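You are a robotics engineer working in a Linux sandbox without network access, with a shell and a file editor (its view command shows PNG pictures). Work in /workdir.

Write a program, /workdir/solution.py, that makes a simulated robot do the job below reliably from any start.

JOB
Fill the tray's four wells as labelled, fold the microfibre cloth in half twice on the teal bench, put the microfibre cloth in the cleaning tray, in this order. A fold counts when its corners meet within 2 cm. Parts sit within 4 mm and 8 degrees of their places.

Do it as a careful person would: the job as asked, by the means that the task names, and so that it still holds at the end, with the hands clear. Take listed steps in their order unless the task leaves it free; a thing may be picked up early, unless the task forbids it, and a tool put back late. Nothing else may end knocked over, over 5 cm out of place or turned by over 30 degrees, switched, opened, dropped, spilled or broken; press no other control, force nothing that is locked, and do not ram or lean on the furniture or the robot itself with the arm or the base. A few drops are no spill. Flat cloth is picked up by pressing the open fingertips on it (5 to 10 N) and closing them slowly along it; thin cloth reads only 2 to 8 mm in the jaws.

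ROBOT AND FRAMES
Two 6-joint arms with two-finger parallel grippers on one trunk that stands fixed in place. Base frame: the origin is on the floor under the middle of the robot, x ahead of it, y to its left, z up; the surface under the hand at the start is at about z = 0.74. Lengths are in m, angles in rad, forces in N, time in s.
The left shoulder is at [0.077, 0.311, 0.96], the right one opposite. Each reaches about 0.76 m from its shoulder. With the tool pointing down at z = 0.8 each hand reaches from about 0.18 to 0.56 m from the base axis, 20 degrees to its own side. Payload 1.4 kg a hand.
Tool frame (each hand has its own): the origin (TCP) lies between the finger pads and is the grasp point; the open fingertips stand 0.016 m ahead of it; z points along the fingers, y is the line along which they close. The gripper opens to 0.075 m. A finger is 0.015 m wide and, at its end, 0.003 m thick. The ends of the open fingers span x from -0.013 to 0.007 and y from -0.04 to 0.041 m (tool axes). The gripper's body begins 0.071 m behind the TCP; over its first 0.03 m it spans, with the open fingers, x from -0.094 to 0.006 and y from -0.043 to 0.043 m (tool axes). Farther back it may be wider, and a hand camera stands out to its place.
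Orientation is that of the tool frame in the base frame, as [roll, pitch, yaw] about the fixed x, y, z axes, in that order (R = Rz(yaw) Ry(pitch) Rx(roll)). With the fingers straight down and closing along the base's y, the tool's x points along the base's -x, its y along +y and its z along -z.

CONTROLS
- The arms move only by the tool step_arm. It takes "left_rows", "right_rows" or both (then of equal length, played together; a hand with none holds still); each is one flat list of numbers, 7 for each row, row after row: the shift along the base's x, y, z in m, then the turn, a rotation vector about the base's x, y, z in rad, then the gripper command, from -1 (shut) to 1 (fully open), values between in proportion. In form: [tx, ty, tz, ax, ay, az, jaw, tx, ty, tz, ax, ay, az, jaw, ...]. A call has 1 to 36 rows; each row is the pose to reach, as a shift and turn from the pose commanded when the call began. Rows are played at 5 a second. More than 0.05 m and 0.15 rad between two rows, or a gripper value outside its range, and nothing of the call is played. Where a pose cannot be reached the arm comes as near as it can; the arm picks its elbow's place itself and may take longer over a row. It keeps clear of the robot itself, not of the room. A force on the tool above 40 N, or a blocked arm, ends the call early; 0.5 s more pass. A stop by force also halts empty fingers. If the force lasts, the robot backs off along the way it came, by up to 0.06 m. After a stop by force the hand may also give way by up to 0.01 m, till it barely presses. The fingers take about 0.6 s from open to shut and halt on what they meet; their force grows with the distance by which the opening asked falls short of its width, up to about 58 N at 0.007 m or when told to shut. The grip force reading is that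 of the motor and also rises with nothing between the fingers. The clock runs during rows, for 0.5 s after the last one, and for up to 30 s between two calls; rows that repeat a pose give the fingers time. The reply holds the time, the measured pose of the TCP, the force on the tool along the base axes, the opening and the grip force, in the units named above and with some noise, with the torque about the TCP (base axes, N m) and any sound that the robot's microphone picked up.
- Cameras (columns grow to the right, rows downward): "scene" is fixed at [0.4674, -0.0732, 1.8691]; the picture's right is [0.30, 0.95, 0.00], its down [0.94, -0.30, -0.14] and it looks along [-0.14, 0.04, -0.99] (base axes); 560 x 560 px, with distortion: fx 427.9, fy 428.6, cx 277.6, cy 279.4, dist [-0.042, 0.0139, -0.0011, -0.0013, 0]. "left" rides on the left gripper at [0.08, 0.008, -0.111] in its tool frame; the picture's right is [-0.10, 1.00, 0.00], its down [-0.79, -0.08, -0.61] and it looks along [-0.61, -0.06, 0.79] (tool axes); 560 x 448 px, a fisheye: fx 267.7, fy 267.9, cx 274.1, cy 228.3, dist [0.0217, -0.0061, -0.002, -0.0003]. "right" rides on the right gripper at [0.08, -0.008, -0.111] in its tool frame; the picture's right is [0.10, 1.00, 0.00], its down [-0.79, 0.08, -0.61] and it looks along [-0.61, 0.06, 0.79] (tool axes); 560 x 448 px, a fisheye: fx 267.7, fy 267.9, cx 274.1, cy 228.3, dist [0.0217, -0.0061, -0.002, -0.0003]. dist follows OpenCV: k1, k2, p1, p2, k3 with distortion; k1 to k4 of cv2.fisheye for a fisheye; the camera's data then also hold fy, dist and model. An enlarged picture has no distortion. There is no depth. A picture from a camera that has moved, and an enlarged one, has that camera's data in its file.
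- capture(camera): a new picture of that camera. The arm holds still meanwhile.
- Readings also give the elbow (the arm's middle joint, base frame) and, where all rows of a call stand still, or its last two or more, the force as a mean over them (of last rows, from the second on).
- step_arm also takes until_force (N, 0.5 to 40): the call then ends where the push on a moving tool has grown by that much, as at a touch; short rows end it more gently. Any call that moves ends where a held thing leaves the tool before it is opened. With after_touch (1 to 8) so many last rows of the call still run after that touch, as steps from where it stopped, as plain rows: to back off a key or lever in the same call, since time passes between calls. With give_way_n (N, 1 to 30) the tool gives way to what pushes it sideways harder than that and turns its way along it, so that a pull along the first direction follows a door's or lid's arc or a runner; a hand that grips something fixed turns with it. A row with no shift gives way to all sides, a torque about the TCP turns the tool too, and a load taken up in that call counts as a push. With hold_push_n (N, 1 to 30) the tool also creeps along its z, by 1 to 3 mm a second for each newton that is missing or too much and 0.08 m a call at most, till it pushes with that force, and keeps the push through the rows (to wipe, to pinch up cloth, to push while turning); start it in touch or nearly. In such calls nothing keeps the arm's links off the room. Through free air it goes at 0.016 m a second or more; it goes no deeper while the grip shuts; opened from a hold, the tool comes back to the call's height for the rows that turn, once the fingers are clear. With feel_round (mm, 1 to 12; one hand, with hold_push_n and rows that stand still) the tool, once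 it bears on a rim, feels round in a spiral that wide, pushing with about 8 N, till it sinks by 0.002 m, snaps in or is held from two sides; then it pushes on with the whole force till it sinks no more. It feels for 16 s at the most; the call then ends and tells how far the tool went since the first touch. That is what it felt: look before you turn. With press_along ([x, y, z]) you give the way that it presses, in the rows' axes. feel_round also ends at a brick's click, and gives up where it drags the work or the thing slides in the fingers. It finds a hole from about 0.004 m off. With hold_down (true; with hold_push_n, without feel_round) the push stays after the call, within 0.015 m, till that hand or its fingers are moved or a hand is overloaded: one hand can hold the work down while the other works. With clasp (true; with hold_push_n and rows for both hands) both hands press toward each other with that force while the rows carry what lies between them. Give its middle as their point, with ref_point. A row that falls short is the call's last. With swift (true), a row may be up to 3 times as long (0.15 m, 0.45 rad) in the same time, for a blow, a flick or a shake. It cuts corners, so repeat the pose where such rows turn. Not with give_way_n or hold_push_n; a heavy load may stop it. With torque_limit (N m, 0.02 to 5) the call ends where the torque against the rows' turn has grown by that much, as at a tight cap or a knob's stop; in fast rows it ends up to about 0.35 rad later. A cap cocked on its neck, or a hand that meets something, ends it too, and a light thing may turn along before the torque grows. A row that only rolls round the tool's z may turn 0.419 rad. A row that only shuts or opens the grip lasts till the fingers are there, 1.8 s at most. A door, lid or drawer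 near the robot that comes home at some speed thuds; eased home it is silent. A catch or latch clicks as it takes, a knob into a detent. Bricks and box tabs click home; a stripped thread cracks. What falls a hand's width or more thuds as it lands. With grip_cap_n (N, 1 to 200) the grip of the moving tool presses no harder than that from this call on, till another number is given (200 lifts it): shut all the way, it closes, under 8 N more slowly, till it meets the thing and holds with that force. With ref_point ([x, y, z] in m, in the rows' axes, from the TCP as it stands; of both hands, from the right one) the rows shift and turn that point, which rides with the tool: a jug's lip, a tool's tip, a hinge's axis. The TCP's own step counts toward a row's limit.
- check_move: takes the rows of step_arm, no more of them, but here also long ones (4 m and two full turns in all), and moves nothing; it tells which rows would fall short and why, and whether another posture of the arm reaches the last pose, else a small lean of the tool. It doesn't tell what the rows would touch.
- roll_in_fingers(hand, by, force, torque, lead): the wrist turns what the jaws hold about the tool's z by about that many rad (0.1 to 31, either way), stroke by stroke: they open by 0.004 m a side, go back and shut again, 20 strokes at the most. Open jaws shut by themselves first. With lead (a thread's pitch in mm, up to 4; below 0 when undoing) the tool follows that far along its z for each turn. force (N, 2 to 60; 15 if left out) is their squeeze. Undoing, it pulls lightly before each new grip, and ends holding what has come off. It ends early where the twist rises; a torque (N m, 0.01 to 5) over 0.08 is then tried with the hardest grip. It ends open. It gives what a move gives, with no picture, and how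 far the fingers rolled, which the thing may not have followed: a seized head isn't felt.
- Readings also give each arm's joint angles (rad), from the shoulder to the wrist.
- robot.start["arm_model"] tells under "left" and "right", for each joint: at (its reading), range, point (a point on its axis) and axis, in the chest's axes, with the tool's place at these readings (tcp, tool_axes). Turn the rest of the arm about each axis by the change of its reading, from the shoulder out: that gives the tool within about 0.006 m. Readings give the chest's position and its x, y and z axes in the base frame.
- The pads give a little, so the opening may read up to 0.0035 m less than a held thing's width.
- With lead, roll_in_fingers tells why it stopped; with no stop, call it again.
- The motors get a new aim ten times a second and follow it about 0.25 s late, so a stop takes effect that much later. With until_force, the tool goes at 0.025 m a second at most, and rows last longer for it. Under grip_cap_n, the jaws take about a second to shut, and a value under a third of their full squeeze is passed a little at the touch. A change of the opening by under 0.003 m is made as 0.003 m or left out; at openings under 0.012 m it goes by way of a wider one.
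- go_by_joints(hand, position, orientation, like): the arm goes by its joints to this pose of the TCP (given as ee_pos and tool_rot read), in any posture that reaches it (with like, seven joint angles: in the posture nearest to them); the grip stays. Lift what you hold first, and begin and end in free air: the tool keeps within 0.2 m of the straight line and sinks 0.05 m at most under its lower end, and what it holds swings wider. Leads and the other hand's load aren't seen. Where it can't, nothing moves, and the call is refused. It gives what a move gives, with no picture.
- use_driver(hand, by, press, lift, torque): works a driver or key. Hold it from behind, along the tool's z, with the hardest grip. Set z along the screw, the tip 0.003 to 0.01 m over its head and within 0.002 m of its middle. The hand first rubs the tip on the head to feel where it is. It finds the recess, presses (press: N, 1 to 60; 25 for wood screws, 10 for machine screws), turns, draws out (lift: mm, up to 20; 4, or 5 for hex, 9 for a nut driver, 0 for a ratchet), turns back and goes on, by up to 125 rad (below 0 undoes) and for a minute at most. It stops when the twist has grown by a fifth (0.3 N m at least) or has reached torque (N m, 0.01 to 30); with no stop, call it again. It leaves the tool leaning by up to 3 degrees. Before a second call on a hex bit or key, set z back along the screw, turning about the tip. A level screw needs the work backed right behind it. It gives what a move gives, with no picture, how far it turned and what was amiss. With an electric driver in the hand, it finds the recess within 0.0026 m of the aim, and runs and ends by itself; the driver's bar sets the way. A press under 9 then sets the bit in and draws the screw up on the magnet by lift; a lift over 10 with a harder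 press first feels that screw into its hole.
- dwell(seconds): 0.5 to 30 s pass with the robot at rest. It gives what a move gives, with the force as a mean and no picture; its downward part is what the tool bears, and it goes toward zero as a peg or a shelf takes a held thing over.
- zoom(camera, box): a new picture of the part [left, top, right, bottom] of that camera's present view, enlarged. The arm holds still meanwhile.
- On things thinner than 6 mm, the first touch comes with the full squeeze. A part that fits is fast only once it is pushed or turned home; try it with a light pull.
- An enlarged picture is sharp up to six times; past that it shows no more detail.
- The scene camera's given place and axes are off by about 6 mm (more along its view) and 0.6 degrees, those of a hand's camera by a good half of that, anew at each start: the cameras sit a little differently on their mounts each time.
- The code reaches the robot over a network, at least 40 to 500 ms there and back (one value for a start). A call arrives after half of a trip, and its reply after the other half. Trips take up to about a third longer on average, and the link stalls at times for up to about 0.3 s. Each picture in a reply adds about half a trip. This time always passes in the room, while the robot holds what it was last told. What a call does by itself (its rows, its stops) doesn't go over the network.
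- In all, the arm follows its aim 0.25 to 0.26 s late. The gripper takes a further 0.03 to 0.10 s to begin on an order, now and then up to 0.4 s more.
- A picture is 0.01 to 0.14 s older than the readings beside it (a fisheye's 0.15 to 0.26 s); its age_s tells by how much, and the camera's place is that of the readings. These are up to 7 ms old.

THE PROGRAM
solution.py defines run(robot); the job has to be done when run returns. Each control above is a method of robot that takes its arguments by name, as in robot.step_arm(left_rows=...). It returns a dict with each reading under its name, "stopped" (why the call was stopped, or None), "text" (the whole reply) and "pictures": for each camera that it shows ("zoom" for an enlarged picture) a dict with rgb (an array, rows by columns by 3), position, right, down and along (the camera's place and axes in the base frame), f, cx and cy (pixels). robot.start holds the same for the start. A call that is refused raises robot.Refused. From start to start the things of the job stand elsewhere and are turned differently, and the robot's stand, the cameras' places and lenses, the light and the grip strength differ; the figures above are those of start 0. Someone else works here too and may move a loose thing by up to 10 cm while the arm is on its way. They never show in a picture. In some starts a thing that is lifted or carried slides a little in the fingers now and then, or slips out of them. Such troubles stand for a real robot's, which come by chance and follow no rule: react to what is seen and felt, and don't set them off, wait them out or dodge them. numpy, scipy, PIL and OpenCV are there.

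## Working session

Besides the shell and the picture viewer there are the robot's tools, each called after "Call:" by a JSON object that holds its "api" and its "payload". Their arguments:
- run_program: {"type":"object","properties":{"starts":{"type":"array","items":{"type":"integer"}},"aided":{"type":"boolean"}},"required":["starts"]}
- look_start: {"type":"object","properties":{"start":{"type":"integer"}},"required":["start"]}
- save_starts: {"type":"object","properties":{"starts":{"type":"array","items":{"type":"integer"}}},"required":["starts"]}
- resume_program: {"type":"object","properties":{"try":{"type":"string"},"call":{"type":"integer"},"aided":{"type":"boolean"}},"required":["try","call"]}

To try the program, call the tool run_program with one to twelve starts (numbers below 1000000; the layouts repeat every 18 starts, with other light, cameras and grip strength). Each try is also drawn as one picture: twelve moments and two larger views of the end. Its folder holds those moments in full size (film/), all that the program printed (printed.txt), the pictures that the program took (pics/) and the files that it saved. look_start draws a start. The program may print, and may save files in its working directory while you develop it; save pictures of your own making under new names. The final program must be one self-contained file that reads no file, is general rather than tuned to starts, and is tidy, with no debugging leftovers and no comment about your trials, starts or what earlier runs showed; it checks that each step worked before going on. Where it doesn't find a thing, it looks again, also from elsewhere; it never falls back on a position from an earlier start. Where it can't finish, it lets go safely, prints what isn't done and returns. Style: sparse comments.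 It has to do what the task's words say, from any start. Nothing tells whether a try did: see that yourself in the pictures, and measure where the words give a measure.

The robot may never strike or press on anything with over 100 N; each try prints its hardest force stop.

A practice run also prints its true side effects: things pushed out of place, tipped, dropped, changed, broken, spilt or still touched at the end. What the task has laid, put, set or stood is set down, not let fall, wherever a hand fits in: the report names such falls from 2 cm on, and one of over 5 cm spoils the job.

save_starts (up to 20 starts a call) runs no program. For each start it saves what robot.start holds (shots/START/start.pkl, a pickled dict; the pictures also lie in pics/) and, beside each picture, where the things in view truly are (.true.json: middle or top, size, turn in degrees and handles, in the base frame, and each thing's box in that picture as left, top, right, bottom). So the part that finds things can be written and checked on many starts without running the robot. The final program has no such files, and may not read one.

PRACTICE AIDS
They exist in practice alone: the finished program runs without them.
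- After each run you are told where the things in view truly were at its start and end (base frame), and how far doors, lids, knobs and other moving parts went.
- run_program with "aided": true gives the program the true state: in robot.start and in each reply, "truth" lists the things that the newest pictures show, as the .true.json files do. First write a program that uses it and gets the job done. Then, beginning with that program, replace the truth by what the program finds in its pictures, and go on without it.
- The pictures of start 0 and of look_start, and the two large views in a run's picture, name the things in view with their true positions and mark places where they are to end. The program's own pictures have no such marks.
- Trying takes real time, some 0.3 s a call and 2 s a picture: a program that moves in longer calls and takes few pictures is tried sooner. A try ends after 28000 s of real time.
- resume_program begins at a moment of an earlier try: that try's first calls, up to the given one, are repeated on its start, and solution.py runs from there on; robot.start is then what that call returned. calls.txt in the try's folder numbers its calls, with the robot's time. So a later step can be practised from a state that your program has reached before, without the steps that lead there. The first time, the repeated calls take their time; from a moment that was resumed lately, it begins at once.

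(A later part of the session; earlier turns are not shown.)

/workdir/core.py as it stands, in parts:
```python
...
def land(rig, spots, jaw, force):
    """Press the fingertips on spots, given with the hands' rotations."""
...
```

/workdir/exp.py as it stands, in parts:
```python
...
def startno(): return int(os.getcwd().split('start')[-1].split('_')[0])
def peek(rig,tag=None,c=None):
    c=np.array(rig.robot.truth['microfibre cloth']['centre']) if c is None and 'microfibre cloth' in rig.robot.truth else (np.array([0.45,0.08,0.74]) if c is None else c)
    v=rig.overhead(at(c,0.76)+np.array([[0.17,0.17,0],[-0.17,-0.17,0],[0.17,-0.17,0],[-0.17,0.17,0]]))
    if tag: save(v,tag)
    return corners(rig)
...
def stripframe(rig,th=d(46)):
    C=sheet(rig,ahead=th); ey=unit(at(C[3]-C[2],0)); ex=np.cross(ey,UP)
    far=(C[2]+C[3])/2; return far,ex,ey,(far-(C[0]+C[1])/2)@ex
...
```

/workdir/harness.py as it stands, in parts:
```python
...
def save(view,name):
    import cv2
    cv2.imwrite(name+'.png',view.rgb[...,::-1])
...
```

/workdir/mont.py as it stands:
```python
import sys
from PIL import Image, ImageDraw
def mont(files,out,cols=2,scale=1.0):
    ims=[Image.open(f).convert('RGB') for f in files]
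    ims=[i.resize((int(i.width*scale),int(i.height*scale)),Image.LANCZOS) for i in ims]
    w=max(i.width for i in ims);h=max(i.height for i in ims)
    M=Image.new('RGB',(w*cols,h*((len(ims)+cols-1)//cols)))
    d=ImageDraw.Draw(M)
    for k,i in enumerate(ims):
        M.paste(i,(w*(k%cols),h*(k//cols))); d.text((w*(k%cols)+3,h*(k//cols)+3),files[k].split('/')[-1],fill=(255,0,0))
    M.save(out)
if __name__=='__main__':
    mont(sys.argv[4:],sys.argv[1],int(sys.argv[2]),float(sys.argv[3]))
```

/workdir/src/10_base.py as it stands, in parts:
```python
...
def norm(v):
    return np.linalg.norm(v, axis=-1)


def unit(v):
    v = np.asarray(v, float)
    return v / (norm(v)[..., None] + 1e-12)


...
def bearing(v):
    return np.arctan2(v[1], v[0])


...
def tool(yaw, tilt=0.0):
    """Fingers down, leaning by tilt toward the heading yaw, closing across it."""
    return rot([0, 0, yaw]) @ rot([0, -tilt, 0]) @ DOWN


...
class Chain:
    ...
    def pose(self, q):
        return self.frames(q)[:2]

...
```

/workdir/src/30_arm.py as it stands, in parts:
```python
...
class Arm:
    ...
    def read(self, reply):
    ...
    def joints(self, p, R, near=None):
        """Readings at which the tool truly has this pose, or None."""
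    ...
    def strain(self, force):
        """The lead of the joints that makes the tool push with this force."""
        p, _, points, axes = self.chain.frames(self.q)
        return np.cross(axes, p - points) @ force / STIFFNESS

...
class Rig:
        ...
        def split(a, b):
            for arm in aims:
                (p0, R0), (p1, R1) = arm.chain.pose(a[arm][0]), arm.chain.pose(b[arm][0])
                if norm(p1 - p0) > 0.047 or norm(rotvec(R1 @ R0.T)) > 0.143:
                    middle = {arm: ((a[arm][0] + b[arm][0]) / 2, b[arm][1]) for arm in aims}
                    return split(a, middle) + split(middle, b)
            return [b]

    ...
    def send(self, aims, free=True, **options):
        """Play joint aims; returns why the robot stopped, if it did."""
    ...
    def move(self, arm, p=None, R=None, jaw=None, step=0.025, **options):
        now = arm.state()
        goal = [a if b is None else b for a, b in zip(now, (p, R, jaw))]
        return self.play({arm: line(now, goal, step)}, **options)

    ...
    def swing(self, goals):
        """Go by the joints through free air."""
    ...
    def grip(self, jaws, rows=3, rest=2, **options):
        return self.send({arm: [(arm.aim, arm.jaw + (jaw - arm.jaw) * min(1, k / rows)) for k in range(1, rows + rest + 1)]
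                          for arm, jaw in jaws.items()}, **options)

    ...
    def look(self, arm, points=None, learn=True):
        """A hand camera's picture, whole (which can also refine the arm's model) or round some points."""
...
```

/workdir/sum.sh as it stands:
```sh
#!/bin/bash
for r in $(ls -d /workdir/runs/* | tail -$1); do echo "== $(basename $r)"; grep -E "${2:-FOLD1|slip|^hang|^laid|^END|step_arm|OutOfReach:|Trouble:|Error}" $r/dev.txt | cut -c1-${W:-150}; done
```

Call:
{"api": "resume_program", "payload": {"try": "036_start136", "call": 57, "aided": true}}

```text
start 136: the program ran to its end; ended at 166 s after 25 calls; force stops 0; side effects: none; picture: runs/097_start136/film.png
truly, at the start (base frame, m): air blower middle [0.205, 0.399, 0.792], turned -126.0 degrees; screen cleaner middle [0.426, 0.351, 0.794], turned -79.0 degrees; dust brush middle [0.328, 0.337, 0.781], turned 8.0 degrees; swab tube middle [0.248, 0.232, 0.779], turned -112.0 degrees; microfibre cloth middle [0.441, 0.057, 0.742], its own corners [[0.249, 0.17, 0.741], [0.324, -0.133, 0.741], [0.633, -0.053, 0.741], [0.557, 0.242, 0.741]], 99% lying open; teal bench top [0.498, -0.275, 0.74], turned -90.0 degrees; tray top [0.313, -0.265, 0.744], turned -90.0 degrees; cleaning tray middle [0.35, -0.265, 0.754], turned -90.0 degrees
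truly, at the end (base frame, m): air blower middle [0.205, 0.399, 0.792], turned -126.0 degrees; screen cleaner middle [0.426, 0.351, 0.794], turned -79.0 degrees; dust brush middle [0.328, 0.337, 0.781], turned 8.0 degrees; swab tube middle [0.248, 0.232, 0.779], turned -112.0 degrees; microfibre cloth middle [0.428, 0.087, 0.745], its own corners [[0.496, 0.165, 0.744], [0.511, 0.12, 0.741], [0.513, 0.153, 0.741], [0.491, 0.16, 0.742]], 27% lying open; teal bench top [0.498, -0.275, 0.74], turned -90.0 degrees; tray top [0.313, -0.265, 0.744], turned -90.0 degrees; bridge bar middle [0.214, -0.665, 0.745], turned -90.0 degrees; white phone middle [0.283, -0.54, 0.745], turned -90.0 degrees; thumb nut middle [0.27, -0.665, 0.747], turned 0.0 degrees; thumb nut middle [0.328, -0.665, 0.747], turned 0.0 degrees; pressure plate middle [0.283, -0.79, 0.748], turned -90.0 degrees; green pad middle [0.423, -0.5, 0.744], turned 0.0 degrees
```

Call:
{"api": "resume_program", "payload": {"try": "036_start173", "call": 56, "aided": true}}

```text
start 173: the program ran to its end; ended at 181 s after 25 calls; force stops 0; side effects: none; picture: runs/098_start173/film.png
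truly, at the start (base frame, m): air blower middle [0.444, 0.444, 0.792], turned -100.0 degrees; screen cleaner middle [0.265, 0.491, 0.794], turned -112.0 degrees; dust brush middle [0.248, 0.429, 0.781], turned -83.0 degrees; swab tube middle [0.235, 0.329, 0.779], turned -120.0 degrees; microfibre cloth middle [0.398, 0.103, 0.742], its own corners [[0.239, 0.259, 0.741], [0.239, -0.054, 0.741], [0.558, -0.049, 0.741], [0.554, 0.256, 0.741]], 96% lying open; teal bench top [0.498, -0.225, 0.74], turned -90.0 degrees; tray top [0.313, -0.215, 0.744], turned -90.0 degrees; cleaning tray middle [0.35, -0.215, 0.754], turned -90.0 degrees
truly, at the end (base frame, m): air blower middle [0.444, 0.444, 0.792], turned -100.0 degrees; screen cleaner middle [0.265, 0.491, 0.794], turned -112.0 degrees; dust brush middle [0.248, 0.429, 0.781], turned -83.0 degrees; swab tube middle [0.235, 0.329, 0.779], turned -120.0 degrees; microfibre cloth middle [0.414, 0.092, 0.746], its own corners [[0.5, 0.144, 0.742], [0.487, 0.178, 0.741], [0.49, 0.172, 0.742], [0.481, 0.159, 0.741]], 26% lying open; teal bench top [0.498, -0.225, 0.74], turned -90.0 degrees; tray top [0.313, -0.215, 0.744], turned -90.0 degrees; bridge bar middle [0.214, -0.615, 0.745], turned -90.0 degrees; thumb nut middle [0.27, -0.615, 0.747], turned 0.0 degrees; white phone middle [0.283, -0.49, 0.745], turned -90.0 degrees; thumb nut middle [0.328, -0.615, 0.747], turned 0.0 degrees; pressure plate middle [0.283, -0.74, 0.748], turned -90.0 degrees; green pad middle [0.423, -0.45, 0.744], turned 0.0 degrees; red pad middle [0.423, -0.78, 0.744], turned 0.0 degrees
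```

Call:
{"api": "resume_program", "payload": {"try": "036_start172", "call": 54, "aided": true}}

```text
start 172: the program ran to its end; ended at 150 s after 25 calls; force stops 0; side effects: none; picture: runs/099_start172/film.png
truly, at the start (base frame, m): air blower middle [0.205, 0.399, 0.792], turned -126.0 degrees; screen cleaner middle [0.426, 0.351, 0.794], turned -79.0 degrees; dust brush middle [0.328, 0.337, 0.781], turned 8.0 degrees; swab tube middle [0.248, 0.232, 0.779], turned -112.0 degrees; microfibre cloth middle [0.441, 0.057, 0.742], its own corners [[0.249, 0.17, 0.741], [0.324, -0.133, 0.741], [0.633, -0.053, 0.741], [0.557, 0.242, 0.741]], 99% lying open; teal bench top [0.498, -0.275, 0.74], turned -90.0 degrees; tray top [0.313, -0.265, 0.744], turned -90.0 degrees; cleaning tray middle [0.35, -0.265, 0.754], turned -90.0 degrees
truly, at the end (base frame, m): air blower middle [0.205, 0.399, 0.792], turned -126.0 degrees; screen cleaner middle [0.426, 0.351, 0.794], turned -79.0 degrees; dust brush middle [0.328, 0.337, 0.781], turned 8.0 degrees; swab tube middle [0.248, 0.232, 0.779], turned -112.0 degrees; microfibre cloth middle [0.424, 0.085, 0.745], its own corners [[0.525, 0.129, 0.741], [0.496, 0.164, 0.741], [0.496, 0.16, 0.743], [0.488, 0.162, 0.741]], 27% lying open; teal bench top [0.498, -0.275, 0.74], turned -90.0 degrees; tray top [0.313, -0.265, 0.744], turned -90.0 degrees; bridge bar middle [0.214, -0.665, 0.745], turned -90.0 degrees; white phone middle [0.283, -0.54, 0.745], turned -90.0 degrees; thumb nut middle [0.27, -0.665, 0.747], turned 0.0 degrees; thumb nut middle [0.328, -0.665, 0.747], turned 0.0 degrees; pressure plate middle [0.283, -0.79, 0.748], turned -90.0 degrees; green pad middle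 [0.423, -0.5, 0.744], turned 0.0 degrees
```

```bash
cd /workdir && W=170 ./sum.sh 3 "."; rm -f tmp/m.png; python mont.py tmp/m.png 4 0.5 $(for r in $(ls -d runs/* | tail -3); do echo $r/z0.png $r/z1.png $r/z2.png $r/e.png; done)
```

```text
== 097_start136
PARAM 0.04 0.008 8 strip held B-T [ 1 -1 -2] free B-T [ 1 -4 -1]
slip [0. 2.] moved B,T left [19. 20.] right [14. 15.]
lifted [-2.5 -0.3  4.3] [ 0.7 -2.4  3.1]
open 4.3 3.1
slip [1. 9.] moved B,T left [25. 28.] right [11. 18.]
CHECKPOINT g2 call 17 t 137.6
END max 48 diag [  6 -15  10  -1] lat [ 16 -27  -5  16] up [4 1 1 2]
CHECKPOINT f2 call 25 t 165.3
== 098_start173
PARAM 0.032 0.008 8 strip held B-T [-4 -1 -2] free B-T [-4 -1 -2]
slip [ 6. -2.] moved B,T left [23. 24.] right [18. 19.]
lifted [1.9 0.9 7.8] [ 1.5 -1.5  4.8]
open 4.7 3.0
slip [29. -1.] moved B,T left [37. 61.] right [33. 35.]
CHECKPOINT g2 call 17 t 149.9
END max 36 diag [-6  9  7 -9] lat [-21  12   6   3] up [2 1 2 1]
CHECKPOINT f2 call 25 t 179.9
== 099_start172
PARAM 0.046 0.005 8 strip held B-T [-2  2 -2] free B-T [-1 -1 -2]
slip [ 3. -1.] moved B,T left [16. 17.] right [16. 16.]
lifted [-0.8 -0.3  2.9] [ 1.6 -0.9  2.1]
open 4.2 3.1
slip [20.  1.] moved B,T left [18. 36.] right [32. 34.]
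CHECKPOINT g2 call 17 t 121.6
END max 50 diag [-1  4  1 -4] lat [-34  11   8  15] up [1 1 3 1]
CHECKPOINT f2 call 25 t 149.4
```

View /workdir/tmp/m.png

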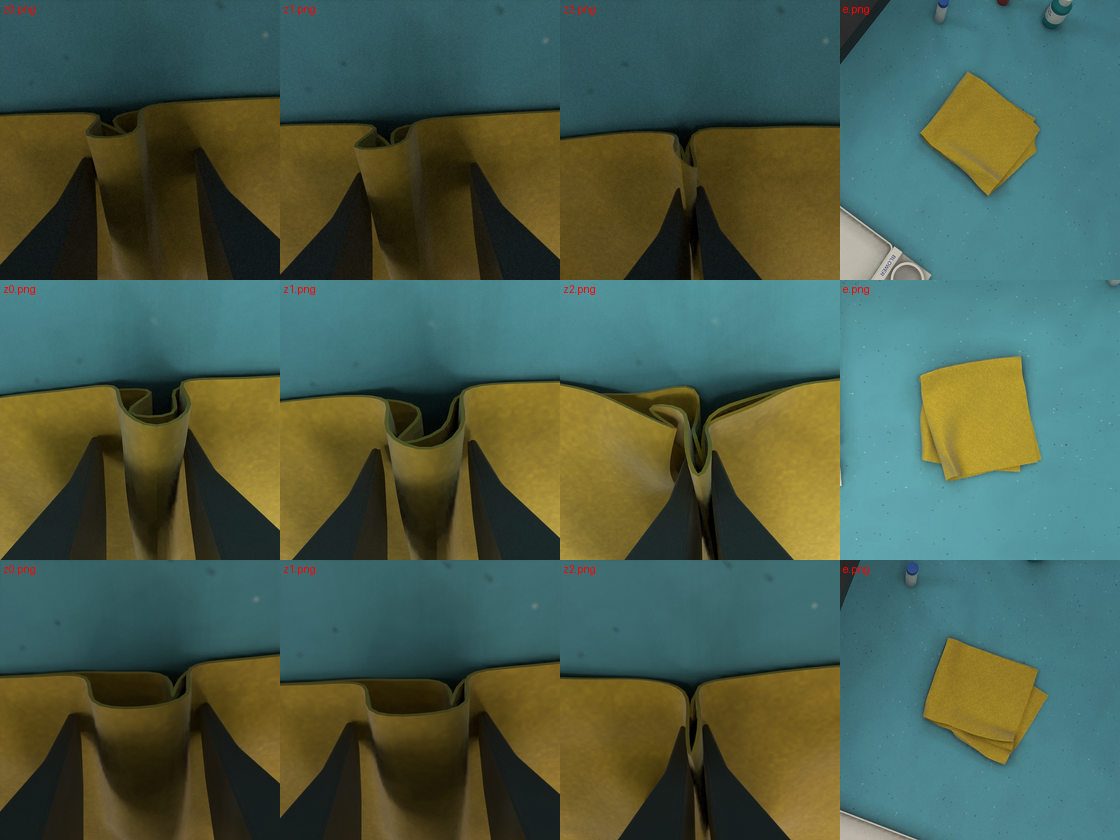

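```bash
cd /workdir && for r in $(ls -d runs/0[3-9]*); do if grep -qE "^slip|PARAM" $r/dev.txt 2>/dev/null; then echo "$(basename $r) | $(grep -E '^PARAM' $r/dev.txt | head -1 | cut -c7-48) | $(grep -E 'slip' $r/dev.txt | tail -1 | cut -c1-22) | $(grep -E '^END' $r/dev.txt | tail -1 | cut -c1-11)"; fi; done; ls runs/076_start136 | head -30; sed -n 364,377p exp.py
```

```text
030_start10 |  | slip [4. 2.] | 
030_start28 |  | slip [2. 2.] | 
030_start29 |  | slip [9. 2.] | 
030_start46 |  | slip [5. 2.] | 
030_start47 |  | slip [14.  1.] | 
030_start58 |  | slip [16. -0.] | 
030_start65 |  | slip [8. 0.] | 
030_start76 |  | slip [3. 8.] | 
030_start94 |  | slip [ 1. 10.] | 
033_start62 |  | slip [10. -0.] | 
034_start11 |  | slip [ 6. -0.] | END max 25 
035_start80 |  | slip [ 8. -1.] | 
036_start136 |  | slip [13. 13.] | END max 29 
036_start137 |  | slip [10.  6.] | END max 29 
036_start154 |  | slip [13. -2.] | END max 21 
036_start166 |  | slip [ 6. -5.] | END max 19 
036_start172 |  | slip [15.  1.] | END max 20 
036_start173 |  | slip [13. 11.] | END max 48 
037_start173 |  | slip [ 3. -1.] | 
038_start136 |  | slip [1. 4.] | 
039_start134 |  | slip [ 6. -1.] | 
040_start173 |  | slip [ 4. -2.] | END max 35 
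041_start136 |  | slip [-1.  1.] | END max 39 
042_start134 |  | slip [3. 0.] | END max 71 
043_start173 |  | slip [11. -1.] moved B | 
044_start136 |  | slip [ 2. 11.] moved B | 
045_start173 | share 0.4 w 0.062 F 10 pace 0.005 shift 0. | slip [ 4. -1.] moved B | END max 24 
046_start136 | share 0.4 w 0.062 F 10 pace 0.005 shift 0. | slip [ 2. 18.] moved B | 
047_start172 | share 0.4 w 0.062 F 10 pace 0.005 shift 0. | slip [11. 21.] moved B | 
048_start173 | share 0.4 w 0.046 F 10 pace 0.005 shift 0. | slip [17. 13.] moved B | END max 192
049_start136 | share 0.4 w 0.046 F 10 pace 0.005 shift 0. | slip [-0.  5.] moved B | 
050_start172 | share 0.4 w 0.046 F 10 pace 0.005 shift 0. | slip [ 2. -1.] moved B | 
053_start184 | (0.002, 0.022) (8, 44) (8, 9) (0.074, 0.07 |  | 
053_start188 | (0.002, 0.022) (8, 44) (8, 9) (0.074, 0.07 |  | 
053_start190 | (0.002, 0.022) (8, 44) (8, 9) (0.074, 0.07 | slip [23.  1.] moved B | END max 49 
053_start191 | (0.002, 0.022) (8, 44) (8, 9) (0.074, 0.07 | slip [14.  1.] moved B | END max 75 
053_start202 | (0.002, 0.022) (8, 44) (8, 9) (0.074, 0.07 | slip [ 15. -16.] moved | END max 47 
053_start206 | (0.002, 0.022) (8, 44) (8, 9) (0.074, 0.07 | slip [18. -1.] moved B | END max 48 
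053_start208 | (0.002, 0.022) (8, 44) (8, 9) (0.074, 0.07 | slip [16.  1.] moved B | END max 43 
053_start209 | (0.002, 0.022) (8, 44) (8, 9) (0.074, 0.07 |  | 
067_start137 | 0.05 1.0 7 strip held B-T [-6 -3 -2] free  |  | END max 124
068_start173 | 0.05 0.5 7 strip held B-T [-4 -1 -2] free  |  | END max 182
074_start136 |  | slip [ 1. 26.] | END max 50 
075_start173 |  | slip [ 9. -1.] | END max 22 
076_start136 | (22, 9) 1 (0.014, 0.022) 0.074 strip held  | slip [-1. 14.] moved B | END max 19 
077_start137 | (22, 9) 1 (0.014, 0.022) 0.074 strip held  | slip [ 8. -1.] moved B | END max  8 
078_start166 | (22, 9) 1 (0.014, 0.022) 0.074 strip held  |  | 
079_start136 | (29, 9) 1 (0.014, 0.022) 0.074 strip held  | slip [-1. 18.] moved B | END max 26 
080_start166 | (29, 9) 1 (0.014, 0.022) 0.074 strip held  | slip [ 5. -1.] moved B | END max 17 
081_start172 | (29, 9) 1 (0.014, 0.022) 0.074 strip held  | slip [19.  1.] moved B | END max 45 
082_start173 | (29, 9) 1 (0.014, 0.022) 0.074 strip held  | slip [10. -1.] moved B | END max 27 
083_start154 | -36 0.012 8 strip held B-T [-6 -8 -1] free | slip [-20.   0.] moved | 
084_start136 | -36 0.012 8 strip held B-T [ 1 -1 -2] free | slip [-26.  21.] moved | 
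085_start173 | -36 0.012 8 strip held B-T [-4 -1 -2] free | slip [2. 0.] moved B,T | 
094_start136 | 14 0.0 2 strip held B-T [ 1 -1 -2] free B- | slip [-1. 21.] moved B | END max 50 
095_start173 | 14 0.008 0 strip held B-T [-4 -1 -2] free  | slip [6. 0.] moved B,T | END max 43 
096_start172 | 14 0.0065 0 strip held B-T [-2  2 -2] free | slip [10.  0.] moved B | END max 18 
097_start136 | 0.04 0.008 8 strip held B-T [ 1 -1 -2] fre | slip [1. 9.] moved B,T | END max 48 
098_start173 | 0.032 0.008 8 strip held B-T [-4 -1 -2] fr | slip [29. -1.] moved B | END max 36 
099_start172 | 0.046 0.005 8 strip held B-T [-2  2 -2] fr | slip [20.  1.] moved B | END max 50 
calls.txt
cp_f2.pkl
cp_g2.pkl
dev.txt
e.png
film
film.png
pics
printed.txt
solution.py
z0.png
z1.png
def staged(rig,forces,insets=(0.022,0.022),tilts=(5,46),stages=(60,45,30,15,0),w=0.074):
    L,Rr=rig.arms; far,ex,ey,width=stripframe(rig); ahead=bearing(ex)-np.pi/2
    spots=[at(far-insets[0]*ex,BENCH+2*LAYER),at(far-(width-insets[1])*ex,BENCH+2*LAYER)]
    G={a:(p,tool(ahead-a.side*np.pi/2,d(t))) for a,p,t in zip(rig.arms,spots,tilts)}
    rig.swing({a:(at(g[0],0.83)+0.02*(a.side<0)*-ex,g[1],w) for a,g in G.items()})
    aims=land(rig,G,w,min(forces)); aims={a:aims[a]+a.strain(-(f-min(forces))*UP) for a,f in zip(rig.arms,forces)}
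    rig.send({a:[(q,w)]*3 for a,q in aims.items()},free=False); C0=slip(rig,ey)
    for a in G: st(a,'press')
    for n,o in enumerate(stages):
        for _ in range(3):
            s=rig.send({a:[(q,j) for j in np.linspace(a.opening,o/1e3,4)]+[(q,o/1e3)]*2 for a,q in aims.items()},free=False)
            if not s: break
        slip(rig,ey,C0); save(rig.look(L,at(far,0.745)+np.array([0.045*ey,-0.045*ey]),learn=False),'z%d'%n)
    return Grip(rig,list(G),ahead)
```

```bash
cd /workdir && cat >> exp3.py <<'EOF'
def trials(rig,specs,inset=0.012,th=d(46)):
    L=rig.left; far,ex,ey,width=stripframe(rig,th); C=peek(rig); size=norm(C[3]-C[2]); cell=size/20; say('size %.1f'%(size*1e3))
    for n,(k,w,force,rows) in enumerate(specs):
        C0=C; e=(C[3]+C[2])/2 if k==0 else (C[3]-(10-k)*cell*unit(C[3]-C[2]) if k>0 else C[2]+(10+k)*cell*unit(C[3]-C[2]))
        spot=at(e-inset*ex,BENCH+2*LAYER); R=None
        for t in (8,4,0,-4,-8,-12,-16,-20):
            R=tool(bearing(-ex),d(t))
            if L.joints(spot+0.06*UP+0.01*ex,R) is not None: break
        if n==0: rig.swing({L:(at(spot,0.82),R,w)})
        else: rig.move(L,at(spot,0.8),R,w)
        q=land(rig,{L:(spot,R)},w,8)[L]+L.strain(-(force-8)*UP); rig.send({L:[(q,w)]*3},free=False)
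        off=(L.pose()[0]+toe(L.pose()[1])-spot)@ey; o=L.opening
        for _ in range(3):
            if not rig.send({L:[(q,j) for j in np.linspace(L.opening,0,rows+1)[1:]]+[(q,0)]*3},free=False): break
        C=peek(rig); m=np.array([C0[0]-C[0],C0[3]-C[3],C[1]-C0[1],C[2]-C0[2]])@ey*1e3
        say('k %d w %.0f F %d rows %d off %.1f open %.1f'%(k,o*1e3,force,rows,off*1e3,L.opening*1e3),'B,T left',np.round(m[:2]),'right',np.round(m[2:]),'lag %.0f %.0f'%(m[1]-m[0],m[3]-m[2]))
        save(rig.look(L,at(e,0.75)+np.array([0.025*ey,-0.025*ey]),learn=False),'z%d'%n)
        rig.move(L,L.pose()[0]+0.002*UP); rig.grip({L:0.014},2,1); rig.move(L,L.pose()[0]+0.045*UP); C=peek(rig)
EOF
cat > solution.py <<'EOF'
import sys; sys.path.insert(0,'/workdir')
from exp3 import *
@guarded
def run(robot):
    w,f={136:(0.036,20),173:(0.041,20),172:(0.036,12)}[startno()]
    trials(cp(robot,"f1"),[(k,w,f,1) for k in (0,3,-3,6,-6)])
EOF

```

```text
(no output)
```

Call:
{"api": "resume_program", "payload": {"try": "036_start136", "call": 57, "aided": true}}

```text
start 136: the program ran to its end; ended at 206 s after 67 calls; force stops 0; side effects: none; picture: runs/100_start136/film.png
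truly, at the start (base frame, m): air blower middle [0.205, 0.399, 0.792], turned -126.0 degrees; screen cleaner middle [0.426, 0.351, 0.794], turned -79.0 degrees; dust brush middle [0.328, 0.337, 0.781], turned 8.0 degrees; swab tube middle [0.248, 0.232, 0.779], turned -112.0 degrees; microfibre cloth middle [0.441, 0.057, 0.742], its own corners [[0.249, 0.17, 0.741], [0.324, -0.133, 0.741], [0.633, -0.053, 0.741], [0.557, 0.242, 0.741]], 99% lying open; teal bench top [0.498, -0.275, 0.74], turned -90.0 degrees; tray top [0.313, -0.265, 0.744], turned -90.0 degrees; cleaning tray middle [0.35, -0.265, 0.754], turned -90.0 degrees
truly, at the end (base frame, m): air blower middle [0.205, 0.399, 0.792], turned -126.0 degrees; screen cleaner middle [0.426, 0.351, 0.794], turned -79.0 degrees; dust brush middle [0.328, 0.337, 0.781], turned 8.0 degrees; swab tube middle [0.248, 0.232, 0.779], turned -112.0 degrees; microfibre cloth middle [0.475, 0.105, 0.744], its own corners [[0.416, 0.253, 0.741], [0.618, 0.065, 0.741], [0.623, 0.1, 0.741], [0.441, 0.258, 0.742]], 48% lying open; teal bench top [0.498, -0.275, 0.74], turned -90.0 degrees; tray top [0.313, -0.265, 0.744], turned -90.0 degrees; bridge bar middle [0.214, -0.665, 0.745], turned -90.0 degrees; white phone middle [0.283, -0.54, 0.745], turned -90.0 degrees; thumb nut middle [0.27, -0.665, 0.747], turned 0.0 degrees; thumb nut middle [0.328, -0.665, 0.747], turned 0.0 degrees; pressure plate middle [0.283, -0.79, 0.748], turned -90.0 degrees; green pad middle [0.423, -0.5, 0.744], turned 0.0 degrees; cleaning tray middle [0.35, -0.265, 0.754], turned -90.0 degrees
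```

Call:
{"api": "resume_program", "payload": {"try": "036_start173", "call": 56, "aided": true}}

```text
start 173: the program ran to its end; ended at 246 s after 67 calls; force stops 0; side effects: none; picture: runs/101_start173/film.png
truly, at the start (base frame, m): air blower middle [0.444, 0.444, 0.792], turned -100.0 degrees; screen cleaner middle [0.265, 0.491, 0.794], turned -112.0 degrees; dust brush middle [0.248, 0.429, 0.781], turned -83.0 degrees; swab tube middle [0.235, 0.329, 0.779], turned -120.0 degrees; microfibre cloth middle [0.398, 0.103, 0.742], its own corners [[0.239, 0.259, 0.741], [0.239, -0.054, 0.741], [0.558, -0.049, 0.741], [0.554, 0.256, 0.741]], 96% lying open; teal bench top [0.498, -0.225, 0.74], turned -90.0 degrees; tray top [0.313, -0.215, 0.744], turned -90.0 degrees; cleaning tray middle [0.35, -0.215, 0.754], turned -90.0 degrees
truly, at the end (base frame, m): air blower middle [0.444, 0.444, 0.792], turned -100.0 degrees; screen cleaner middle [0.265, 0.491, 0.794], turned -112.0 degrees; dust brush middle [0.248, 0.429, 0.781], turned -83.0 degrees; swab tube middle [0.235, 0.329, 0.779], turned -120.0 degrees; microfibre cloth middle [0.49, 0.09, 0.746], its own corners [[0.448, 0.231, 0.741], [0.631, 0.035, 0.741], [0.626, 0.092, 0.741], [0.492, 0.218, 0.741]], 44% lying open; teal bench top [0.498, -0.225, 0.74], turned -90.0 degrees; tray top [0.313, -0.215, 0.744], turned -90.0 degrees; bridge bar middle [0.214, -0.615, 0.745], turned -90.0 degrees; thumb nut middle [0.27, -0.615, 0.747], turned 0.0 degrees; white phone middle [0.283, -0.49, 0.745], turned -90.0 degrees; thumb nut middle [0.328, -0.615, 0.747], turned 0.0 degrees; pressure plate middle [0.283, -0.74, 0.748], turned -90.0 degrees; cleaning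 tray middle [0.35, -0.215, 0.754], turned -90.0 degrees; green pad middle [0.423, -0.45, 0.744], turned 0.0 degrees
```

Call:
{"api": "resume_program", "payload": {"try": "036_start172", "call": 54, "aided": true}}

```text
start 172: the program ran to its end; ended at 186 s after 67 calls; force stops 0; side effects: none; picture: runs/102_start172/film.png
truly, at the start (base frame, m): air blower middle [0.205, 0.399, 0.792], turned -126.0 degrees; screen cleaner middle [0.426, 0.351, 0.794], turned -79.0 degrees; dust brush middle [0.328, 0.337, 0.781], turned 8.0 degrees; swab tube middle [0.248, 0.232, 0.779], turned -112.0 degrees; microfibre cloth middle [0.441, 0.057, 0.742], its own corners [[0.249, 0.17, 0.741], [0.324, -0.133, 0.741], [0.633, -0.053, 0.741], [0.557, 0.242, 0.741]], 99% lying open; teal bench top [0.498, -0.275, 0.74], turned -90.0 degrees; tray top [0.313, -0.265, 0.744], turned -90.0 degrees; cleaning tray middle [0.35, -0.265, 0.754], turned -90.0 degrees
truly, at the end (base frame, m): air blower middle [0.205, 0.399, 0.792], turned -126.0 degrees; screen cleaner middle [0.426, 0.351, 0.794], turned -79.0 degrees; dust brush middle [0.328, 0.337, 0.781], turned 8.0 degrees; swab tube middle [0.248, 0.232, 0.779], turned -112.0 degrees; microfibre cloth middle [0.478, 0.108, 0.744], its own corners [[0.425, 0.259, 0.741], [0.631, 0.045, 0.741], [0.636, 0.092, 0.741], [0.451, 0.26, 0.741]], 50% lying open; teal bench top [0.498, -0.275, 0.74], turned -90.0 degrees; tray top [0.313, -0.265, 0.744], turned -90.0 degrees; bridge bar middle [0.214, -0.665, 0.745], turned -90.0 degrees; white phone middle [0.283, -0.54, 0.745], turned -90.0 degrees; thumb nut middle [0.27, -0.665, 0.747], turned 0.0 degrees; thumb nut middle [0.328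, -0.665, 0.747], turned 0.0 degrees; pressure plate middle [0.283, -0.79, 0.748], turned -90.0 degrees; green pad middle [0.423, -0.5, 0.744], turned 0.0 degrees; cleaning tray middle [0.35, -0.265, 0.754], turned -90.0 degrees
```

```bash
cd /workdir && W=130 ./sum.sh 3 "."; rm -f tmp/m.png; python mont.py tmp/m.png 5 0.4 $(for r in $(ls -d runs/* | tail -3); do ls $r/z?.png; done)
```

```text
== 100_start136
size 316.8
k 0 w 36 F 20 rows 1 off 3.7 open 7.8 B,T left [ 9. 12.] right [37. 35.] lag 3 -1
k 3 w 34 F 20 rows 1 off 6.9 open 2.3 B,T left [ 4. 20.] right [-2. -2.] lag 17 -0
k -3 w 36 F 20 rows 1 off -0.8 open 7.4 B,T left [-0. -3.] right [13. 30.] lag -3 17
k 6 w 36 F 20 rows 1 off 5.5 open 4.7 B,T left [ 6. 17.] right [-1. -2.] lag 11 -1
k -6 w 36 F 20 rows 1 off -2.3 open 0.8 B,T left [-0. -9.] right [-6.  6.] lag -9 12
== 101_start173
size 316.8
k 0 w 42 F 20 rows 1 off 4.1 open 7.0 B,T left [20. 24.] right [15. 19.] lag 4 4
k 3 w 40 F 20 rows 1 off 1.6 open 9.2 B,T left [15. 32.] right [ 9. 13.] lag 17 5
k -3 w 40 F 20 rows 1 off 4.6 open 3.5 B,T left [ 6. 12.] right [-4. 17.] lag 6 21
k 6 w 40 F 20 rows 1 off 5.9 open 2.7 B,T left [-1.  1.] right [0. 0.] lag 1 0
k -6 w 41 F 20 rows 1 off 9.1 open 4.5 B,T left [0. 0.] right [ 1. 21.] lag 0 21
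== 102_start172
size 317.5
k 0 w 36 F 12 rows 1 off 2.1 open 2.4 B,T left [ 6. 22.] right [ 5. 21.] lag 16 16
k 3 w 34 F 12 rows 1 off 2.0 open 3.9 B,T left [ 8. 13.] right [16. 11.] lag 5 -4
k -3 w 36 F 12 rows 1 off 3.0 open 7.7 B,T left [ 0. -2.] right [1. 6.] lag -2 4
k 6 w 35 F 12 rows 1 off 3.1 open 2.0 B,T left [13. 16.] right [ 0. -3.] lag 2 -3
k -6 w 36 F 12 rows 1 off 2.4 open 2.0 B,T left [-2. -4.] right [-6. 28.] lag -1 33
```

View /workdir/tmp/m.png

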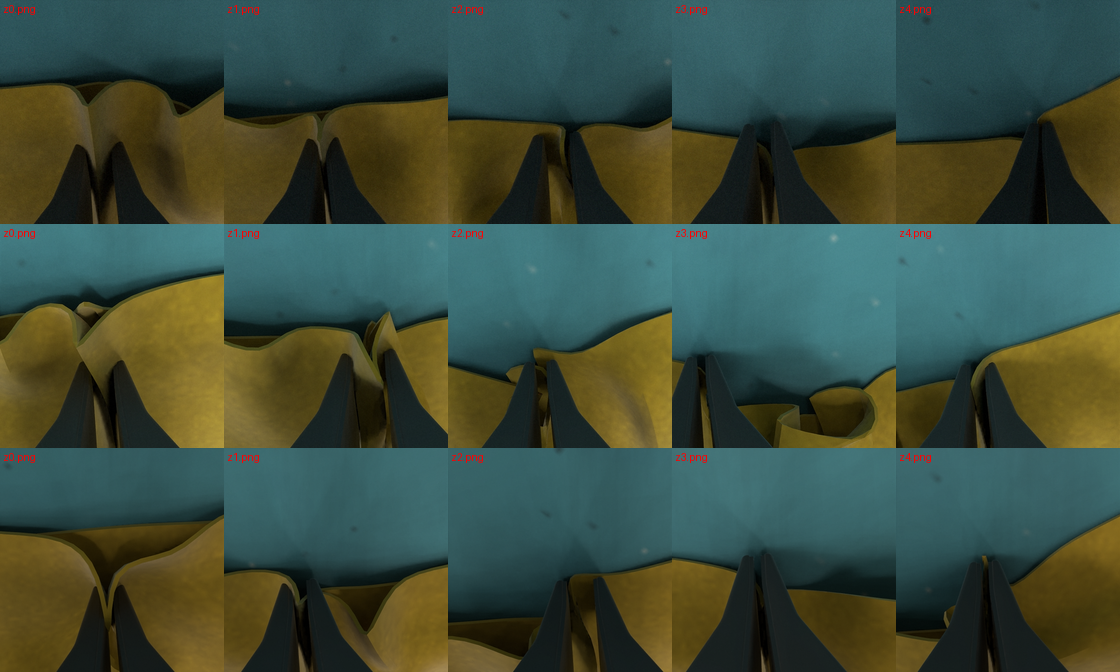

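```bash
cd /workdir && for r in 030_start10 036_start136 037_start173 040_start173 041_start136 042_start134 043_start173 045_start173; do echo "== $r"; tail -n +3 runs/$r/solution.py | cut -c1-260; done; grep -hE "^END|^hang|slip" runs/030*/dev.txt | cut -c1-110 | head -30
```

```text
== 030_start10
@guarded
def run(robot):
    rig=Rig(Spy(robot)); rig.calibrate(); rig.park(*rig.arms)
    v=variant()%3
    foldA(rig,sheet(rig),0.022,(0,0.015),np.array([0.47,0.09,BENCH]),d(46))
    checkpoint(rig,rig,'f1')
    forces,leads=[((9,9),(0,0)),((2,9),(0.015,0)),((6,9),(0.035,0))][v]
    foldB(rig,d(46),np.array([0.43,0.06,BENCH]),0.0,forces,leads)
    checkpoint(rig,rig,'f2')
== 036_start136
@guarded
def run(robot):
    rig=first(robot); v=variant()%10
    if v==7: two_handed(rig,(0.012,0.012))
    if v==8: two_handed(rig,(0.012,0.022))
    if v==9: one_handed(rig,0.4,32)
== 037_start173
@guarded
def run(robot):
    rig=cp(robot,'f1'); diamond(rig,lays=2)
== 040_start173
@guarded
def run(robot):
    rig=cp(robot,'f1'); diamond(rig,lays=2)
== 041_start136
@guarded
def run(robot):
    rig=cp(robot,'f1'); diamond(rig,lays=2)
== 042_start134
@guarded
def run(robot):
    rig=cp(robot,'f1'); diamond(rig,lays=2)
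== 043_start173
@guarded
def run(robot):
    rig=cp(robot,'f1'); pair=staged(rig,(9,9))
    m=pair.station; pair.carry([np.r_[m[:3]+0.16*UP,m[3],0]],0.015); say('hang',rel2(peek(rig,'u'),m[3]))
    L=rig.left; save(rig.look(L,L.pose()[0]+np.array([[0.04,0.04,0],[-0.04,-0.04,-0.04]]),learn=False),'z5')
== 045_start173
@guarded
def run(robot):
    rig=cp(robot,'f1'); one(rig,w=0.062 if runno()<48 else 0.046)
slip [4. 2.]
slip [2. 2.]
slip [9. 2.]
slip [5. 2.]
slip [14.  1.]
slip [16. -0.]
slip [8. 0.]
slip [3. 8.]
slip [ 1. 10.]
```

```bash
cd /workdir && sed -n '92,93p;255,260p' exp.py; python - <<'EOF'
import glob,re
for r in sorted(glob.glob('/workdir/runs/030*')):
    t=open(r+'/dev.txt').read().split('\n')
    i=[k for k,l in enumerate(t) if l.startswith('slip')][0]
    print(r[-11:],[l[:100] for l in t[i:] if 'gaps' in l or 'FOLD' in l or l.startswith('slip') or l.startswith('se')][-2:])
EOF
ls runs/030_start10 | head -40 | tr '\n' ' '
```

```text
def variant():
    return int(os.getcwd().split('start')[-1])//18
def foldB(rig,th,centre,th2,forces,leads,insets=(0.018,0.022),tilts=(8,44),w=0.074):
    C=sheet(rig,ahead=th); ey=unit(at(C[3]-C[2],0)); ex=np.cross(ey,UP)
    far=(C[2]+C[3])/2; width=(far-(C[0]+C[1])/2)@ex; say('width',width)
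    pair=pair_pinch(rig,[at(far-insets[0]*ex,BENCH+2*LAYER),at(far-(width-insets[1])*ex,BENCH+2*LAYER)],bearing(ex)-np.pi/2,d(tilts),w,forces,leads,'s')
    C=corners(rig); say('slip',np.round([(C[0]-C[3])@ey*1e3,(C[2]-C[1])@ey*1e3]))
    C=turn_lay(rig,pair,centre,th2,'s'); say('FOLD2',gaps(C),np.round((C-C[0])@rot(th2*UP)*1e3)[1:].tolist())
030_start10 ['se [[485, 143, 742], [487, 126, 743], [488, 120, 744], [465, 141, 741]] top 0.785', 'FOLD2 [17 23 20  6 27 31] [[2.0, -17.0, 1.0], [3.0, -23.0, 2.0], [-20.0, -2.0, -1.0]]']
030_start28 ['se [[309, 269, 741], [333, 282, 741], [326, 304, 741], [288, 271, 755]] top 0.784', 'FOLD2 [27 39 25 23 48 52] [[24.0, 13.0, 0.0], [17.0, 35.0, 0.0], [-21.0, 2.0, 14.0]]']
030_start29 ['se [[502, 84, 741], [475, 127, 741], [474, 125, 743], [453, 121, 741]] top 0.781', 'FOLD2 [51 50 61  3 23 21] [[-27.0, 43.0, 0.0], [-28.0, 41.0, 2.0], [-49.0, 37.0, 0.0]]']
030_start46 ['se [[481, 149, 744], [487, 131, 742], [488, 133, 743], [449, 138, 741]] top 0.775', 'FOLD2 [19 17 34  2 39 39] [[6.0, -18.0, -2.0], [7.0, -16.0, -1.0], [-32.0, -11.0, -3.0]]']
030_start47 ['se [[475, 131, 741], [478, 130, 741], [481, 133, 743], [437, 122, 741]] top 0.778', 'FOLD2 [ 3  7 39  5 42 45] [[3.0, -1.0, 0.0], [6.0, 2.0, 2.0], [-38.0, -9.0, 0.0]]']
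030_start58 ['se [[434, 67, 741], [414, 77, 742], [412, 82, 744], [402, 80, 741]] top 0.78', 'FOLD2 [22 27 35  6 12 11] [[-20.0, 10.0, 1.0], [-22.0, 15.0, 3.0], [-32.0, 13.0, 0.0]]']
030_start65 ['se [[466, 136, 741], [482, 130, 741], [490, 128, 741], [451, 128, 741]] top 0.771', 'FOLD2 [17 25 17  8 31 39] [[16.0, -6.0, 0.0], [24.0, -8.0, 0.0], [-15.0, -8.0, 0.0]]']
030_start76 ['se [[487, 115, 741], [509, 82, 741], [495, 107, 741], [470, 119, 741]] top 0.772', 'FOLD2 [40 11 17 29 54 28] [[22.0, -33.0, 0.0], [8.0, -8.0, 0.0], [-17.0, 4.0, 0.0]]']
030_start94 ['se [[445, 100, 741], [460, 86, 741], [444, 105, 742], [409, 99, 741]] top 0.775', 'FOLD2 [21  5 36 25 53 36] [[15.0, -14.0, 0.0], [-1.0, 5.0, 1.0], [-36.0, -1.0, 0.0]]']
calls.txt cp_f1.pkl cp_f2.pkl dev.txt fe.png fg.png fgl.png fgr.png film film.png fl.png fp.png fu.png fv.png pics printed.txt se.png sg.png sgl.png sgr.png sl.png solution.py sp.png su.png sv.png 
```

```bash
cd /workdir && cat >> exp3.py <<'EOF'
def probe(rig):
    a=rig.left; R=tool(-0.5,0.3); p=np.array([0.45,0.15,0.84]); rig.swing({a:(p,R,0.03)})
    f=lambda x: ' '.join('%5.1f'%v for v in x*1e3)
    for s,steps in ((1,(1.0,0.003,0.002,0.001,0.001,0)),(-1,(0.8,0.15,0.15,0.15,0.002,0.001)),(1,(0.8,0.15,0.15,0.15,0.002,0.001))):
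        for k,st_ in enumerate(steps):
            q=a.q.copy(); step=s*(2*FRICTION*st_ if st_>0.1 else np.full(6,st_))
            rig.send({a:[(a.aim+step,a.jaw)]},free=False); say('step',f(step),'| moved',f(a.q-q),'| lag',f(a.aim-a.q))
    q=a.q.copy(); r=rig.robot.dwell(seconds=5); a.read(r); say('creep',f(a.q-q))
EOF
cat > solution.py <<'EOF'
import sys; sys.path.insert(0,'/workdir')
from exp3 import *
@guarded
def run(robot):
    probe(cp(robot,"f1"))
EOF

```

```text
(no output)
```

Call:
{"api": "resume_program", "payload": {"try": "036_start136", "call": 57, "aided": true}}

```text
start 136: the program ran to its end; ended at 134 s after 20 calls; force stops 0; side effects: none; picture: runs/103_start136/film.png
truly, at the start (base frame, m): air blower middle [0.205, 0.399, 0.792], turned -126.0 degrees; screen cleaner middle [0.426, 0.351, 0.794], turned -79.0 degrees; dust brush middle [0.328, 0.337, 0.781], turned 8.0 degrees; swab tube middle [0.248, 0.232, 0.779], turned -112.0 degrees; microfibre cloth middle [0.441, 0.057, 0.742], its own corners [[0.249, 0.17, 0.741], [0.324, -0.133, 0.741], [0.633, -0.053, 0.741], [0.557, 0.242, 0.741]], 99% lying open; teal bench top [0.498, -0.275, 0.74], turned -90.0 degrees; tray top [0.313, -0.265, 0.744], turned -90.0 degrees; cleaning tray middle [0.35, -0.265, 0.754], turned -90.0 degrees
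truly, at the end (base frame, m): air blower middle [0.205, 0.399, 0.792], turned -126.0 degrees; screen cleaner middle [0.426, 0.351, 0.794], turned -79.0 degrees; dust brush middle [0.328, 0.337, 0.781], turned 8.0 degrees; swab tube middle [0.248, 0.232, 0.779], turned -112.0 degrees; microfibre cloth middle [0.466, 0.089, 0.743], its own corners [[0.404, 0.249, 0.741], [0.625, 0.021, 0.741], [0.627, 0.025, 0.742], [0.404, 0.25, 0.743]], 48% lying open; teal bench top [0.498, -0.275, 0.74], turned -90.0 degrees; tray top [0.313, -0.265, 0.744], turned -90.0 degrees; bridge bar middle [0.214, -0.665, 0.745], turned -90.0 degrees; white phone middle [0.283, -0.54, 0.745], turned -90.0 degrees; thumb nut middle [0.27, -0.665, 0.747], turned 0.0 degrees; thumb nut middle [0.328, -0.665, 0.747], turned 0.0 degrees; pressure plate middle [0.283, -0.79, 0.748], turned -90.0 degrees; green pad middle [0.423, -0.5, 0.744], turned 0.0 degrees; cleaning tray middle [0.35, -0.265, 0.754], turned -90.0 degrees
```

```bash
cd /workdir && W=170 ./sum.sh 1 "."
```

```text
== 103_start136
step  16.0  48.0  42.0  42.0  38.0  30.0 | moved  12.5  48.5   6.4  -1.3  34.4  18.0 | lag  10.2  22.7  10.3  20.5  27.3  17.1
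step   3.0   3.0   3.0   3.0   3.0   3.0 | moved   1.9   1.5   2.8   4.1   7.1   4.5 | lag  11.3  24.2  10.5  19.4  23.2  15.6
step   2.0   2.0   2.0   2.0   2.0   2.0 | moved   3.8   1.6   4.4  -0.4   5.2   2.6 | lag   9.5  24.6   8.1  21.8  20.0  15.0
step   1.0   1.0   1.0   1.0   1.0   1.0 | moved   1.5  -0.3   5.8  -0.6   0.8   1.4 | lag   9.0  25.8   3.2  23.4  20.3  14.7
step   1.0   1.0   1.0   1.0   1.0   1.0 | moved   0.6   1.1   1.7  -1.9   0.8   2.5 | lag   9.3  25.7   2.5  26.3  20.5  13.1
step   0.0   0.0   0.0   0.0   0.0   0.0 | moved  -0.3   1.4  -2.0   2.7  -1.9  -0.4 | lag   9.7  24.4   4.5  23.6  22.4  13.5
step -12.8 -38.4 -33.6 -33.6 -30.4 -24.0 | moved  -2.8  -3.1   0.6  -2.2  -3.1  -2.6 | lag  -0.3 -10.9 -29.7  -7.8  -4.9  -7.9
step  -2.4  -7.2  -6.3  -6.3  -5.7  -4.5 | moved  -2.3  -0.6  -6.5  -2.7  -1.9  -4.0 | lag  -0.4 -17.5 -29.5 -11.4  -8.6  -8.4
step  -2.4  -7.2  -6.3  -6.3  -5.7  -4.5 | moved  -0.7  -1.4  -7.9  -3.5  -2.5  -1.3 | lag  -2.1 -23.2 -27.9 -14.2 -11.8 -11.6
step  -2.4  -7.2  -6.3  -6.3  -5.7  -4.5 | moved  -1.7  -0.1  -5.4  -4.3  -2.5  -5.3 | lag  -2.7 -30.4 -28.8 -16.2 -15.1 -10.8
step  -2.0  -2.0  -2.0  -2.0  -2.0  -2.0 | moved  -0.0  -1.2  -5.3  -2.4  -1.4  -1.7 | lag  -4.7 -31.2 -25.6 -15.8 -15.7 -11.1
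step  -1.0  -1.0  -1.0  -1.0  -1.0  -1.0 | moved  -0.2   0.1  -1.7   0.2  -5.8  -5.0 | lag  -5.5 -32.3 -24.8 -17.0 -10.9  -7.2
step  12.8  38.4  33.6  33.6  30.4  24.0 | moved   5.1   2.4   1.3  -0.2   5.3   2.8 | lag   2.2   3.7   7.5  16.8  14.2  14.0
step   2.4   7.2   6.3   6.3   5.7   4.5 | moved  -0.1   0.6   6.0  -1.6  -0.4   3.6 | lag   4.7  10.3   7.8  24.7  20.3  14.9
step   2.4   7.2   6.3   6.3   5.7   4.5 | moved   1.6   2.3   6.7   4.8   3.5   4.0 | lag   5.5  15.2   7.4  26.3  22.5  15.3
step   2.4   7.2   6.3   6.3   5.7   4.5 | moved   1.6   0.3   5.9   5.4   5.0   7.0 | lag   6.3  22.2   7.8  27.2  23.2  12.8
step   2.0   2.0   2.0   2.0   2.0   2.0 | moved  -0.4   1.1   7.1   1.8  -0.1   0.4 | lag   8.7  23.0   2.7  27.4  25.3  14.4
step   1.0   1.0   1.0   1.0   1.0   1.0 | moved   1.0   1.4  -0.3   0.7   2.9  -1.0 | lag   8.7  22.6   4.0  27.7  23.4  16.4
creep   1.2   0.8   1.9   1.2   0.9   2.1
```

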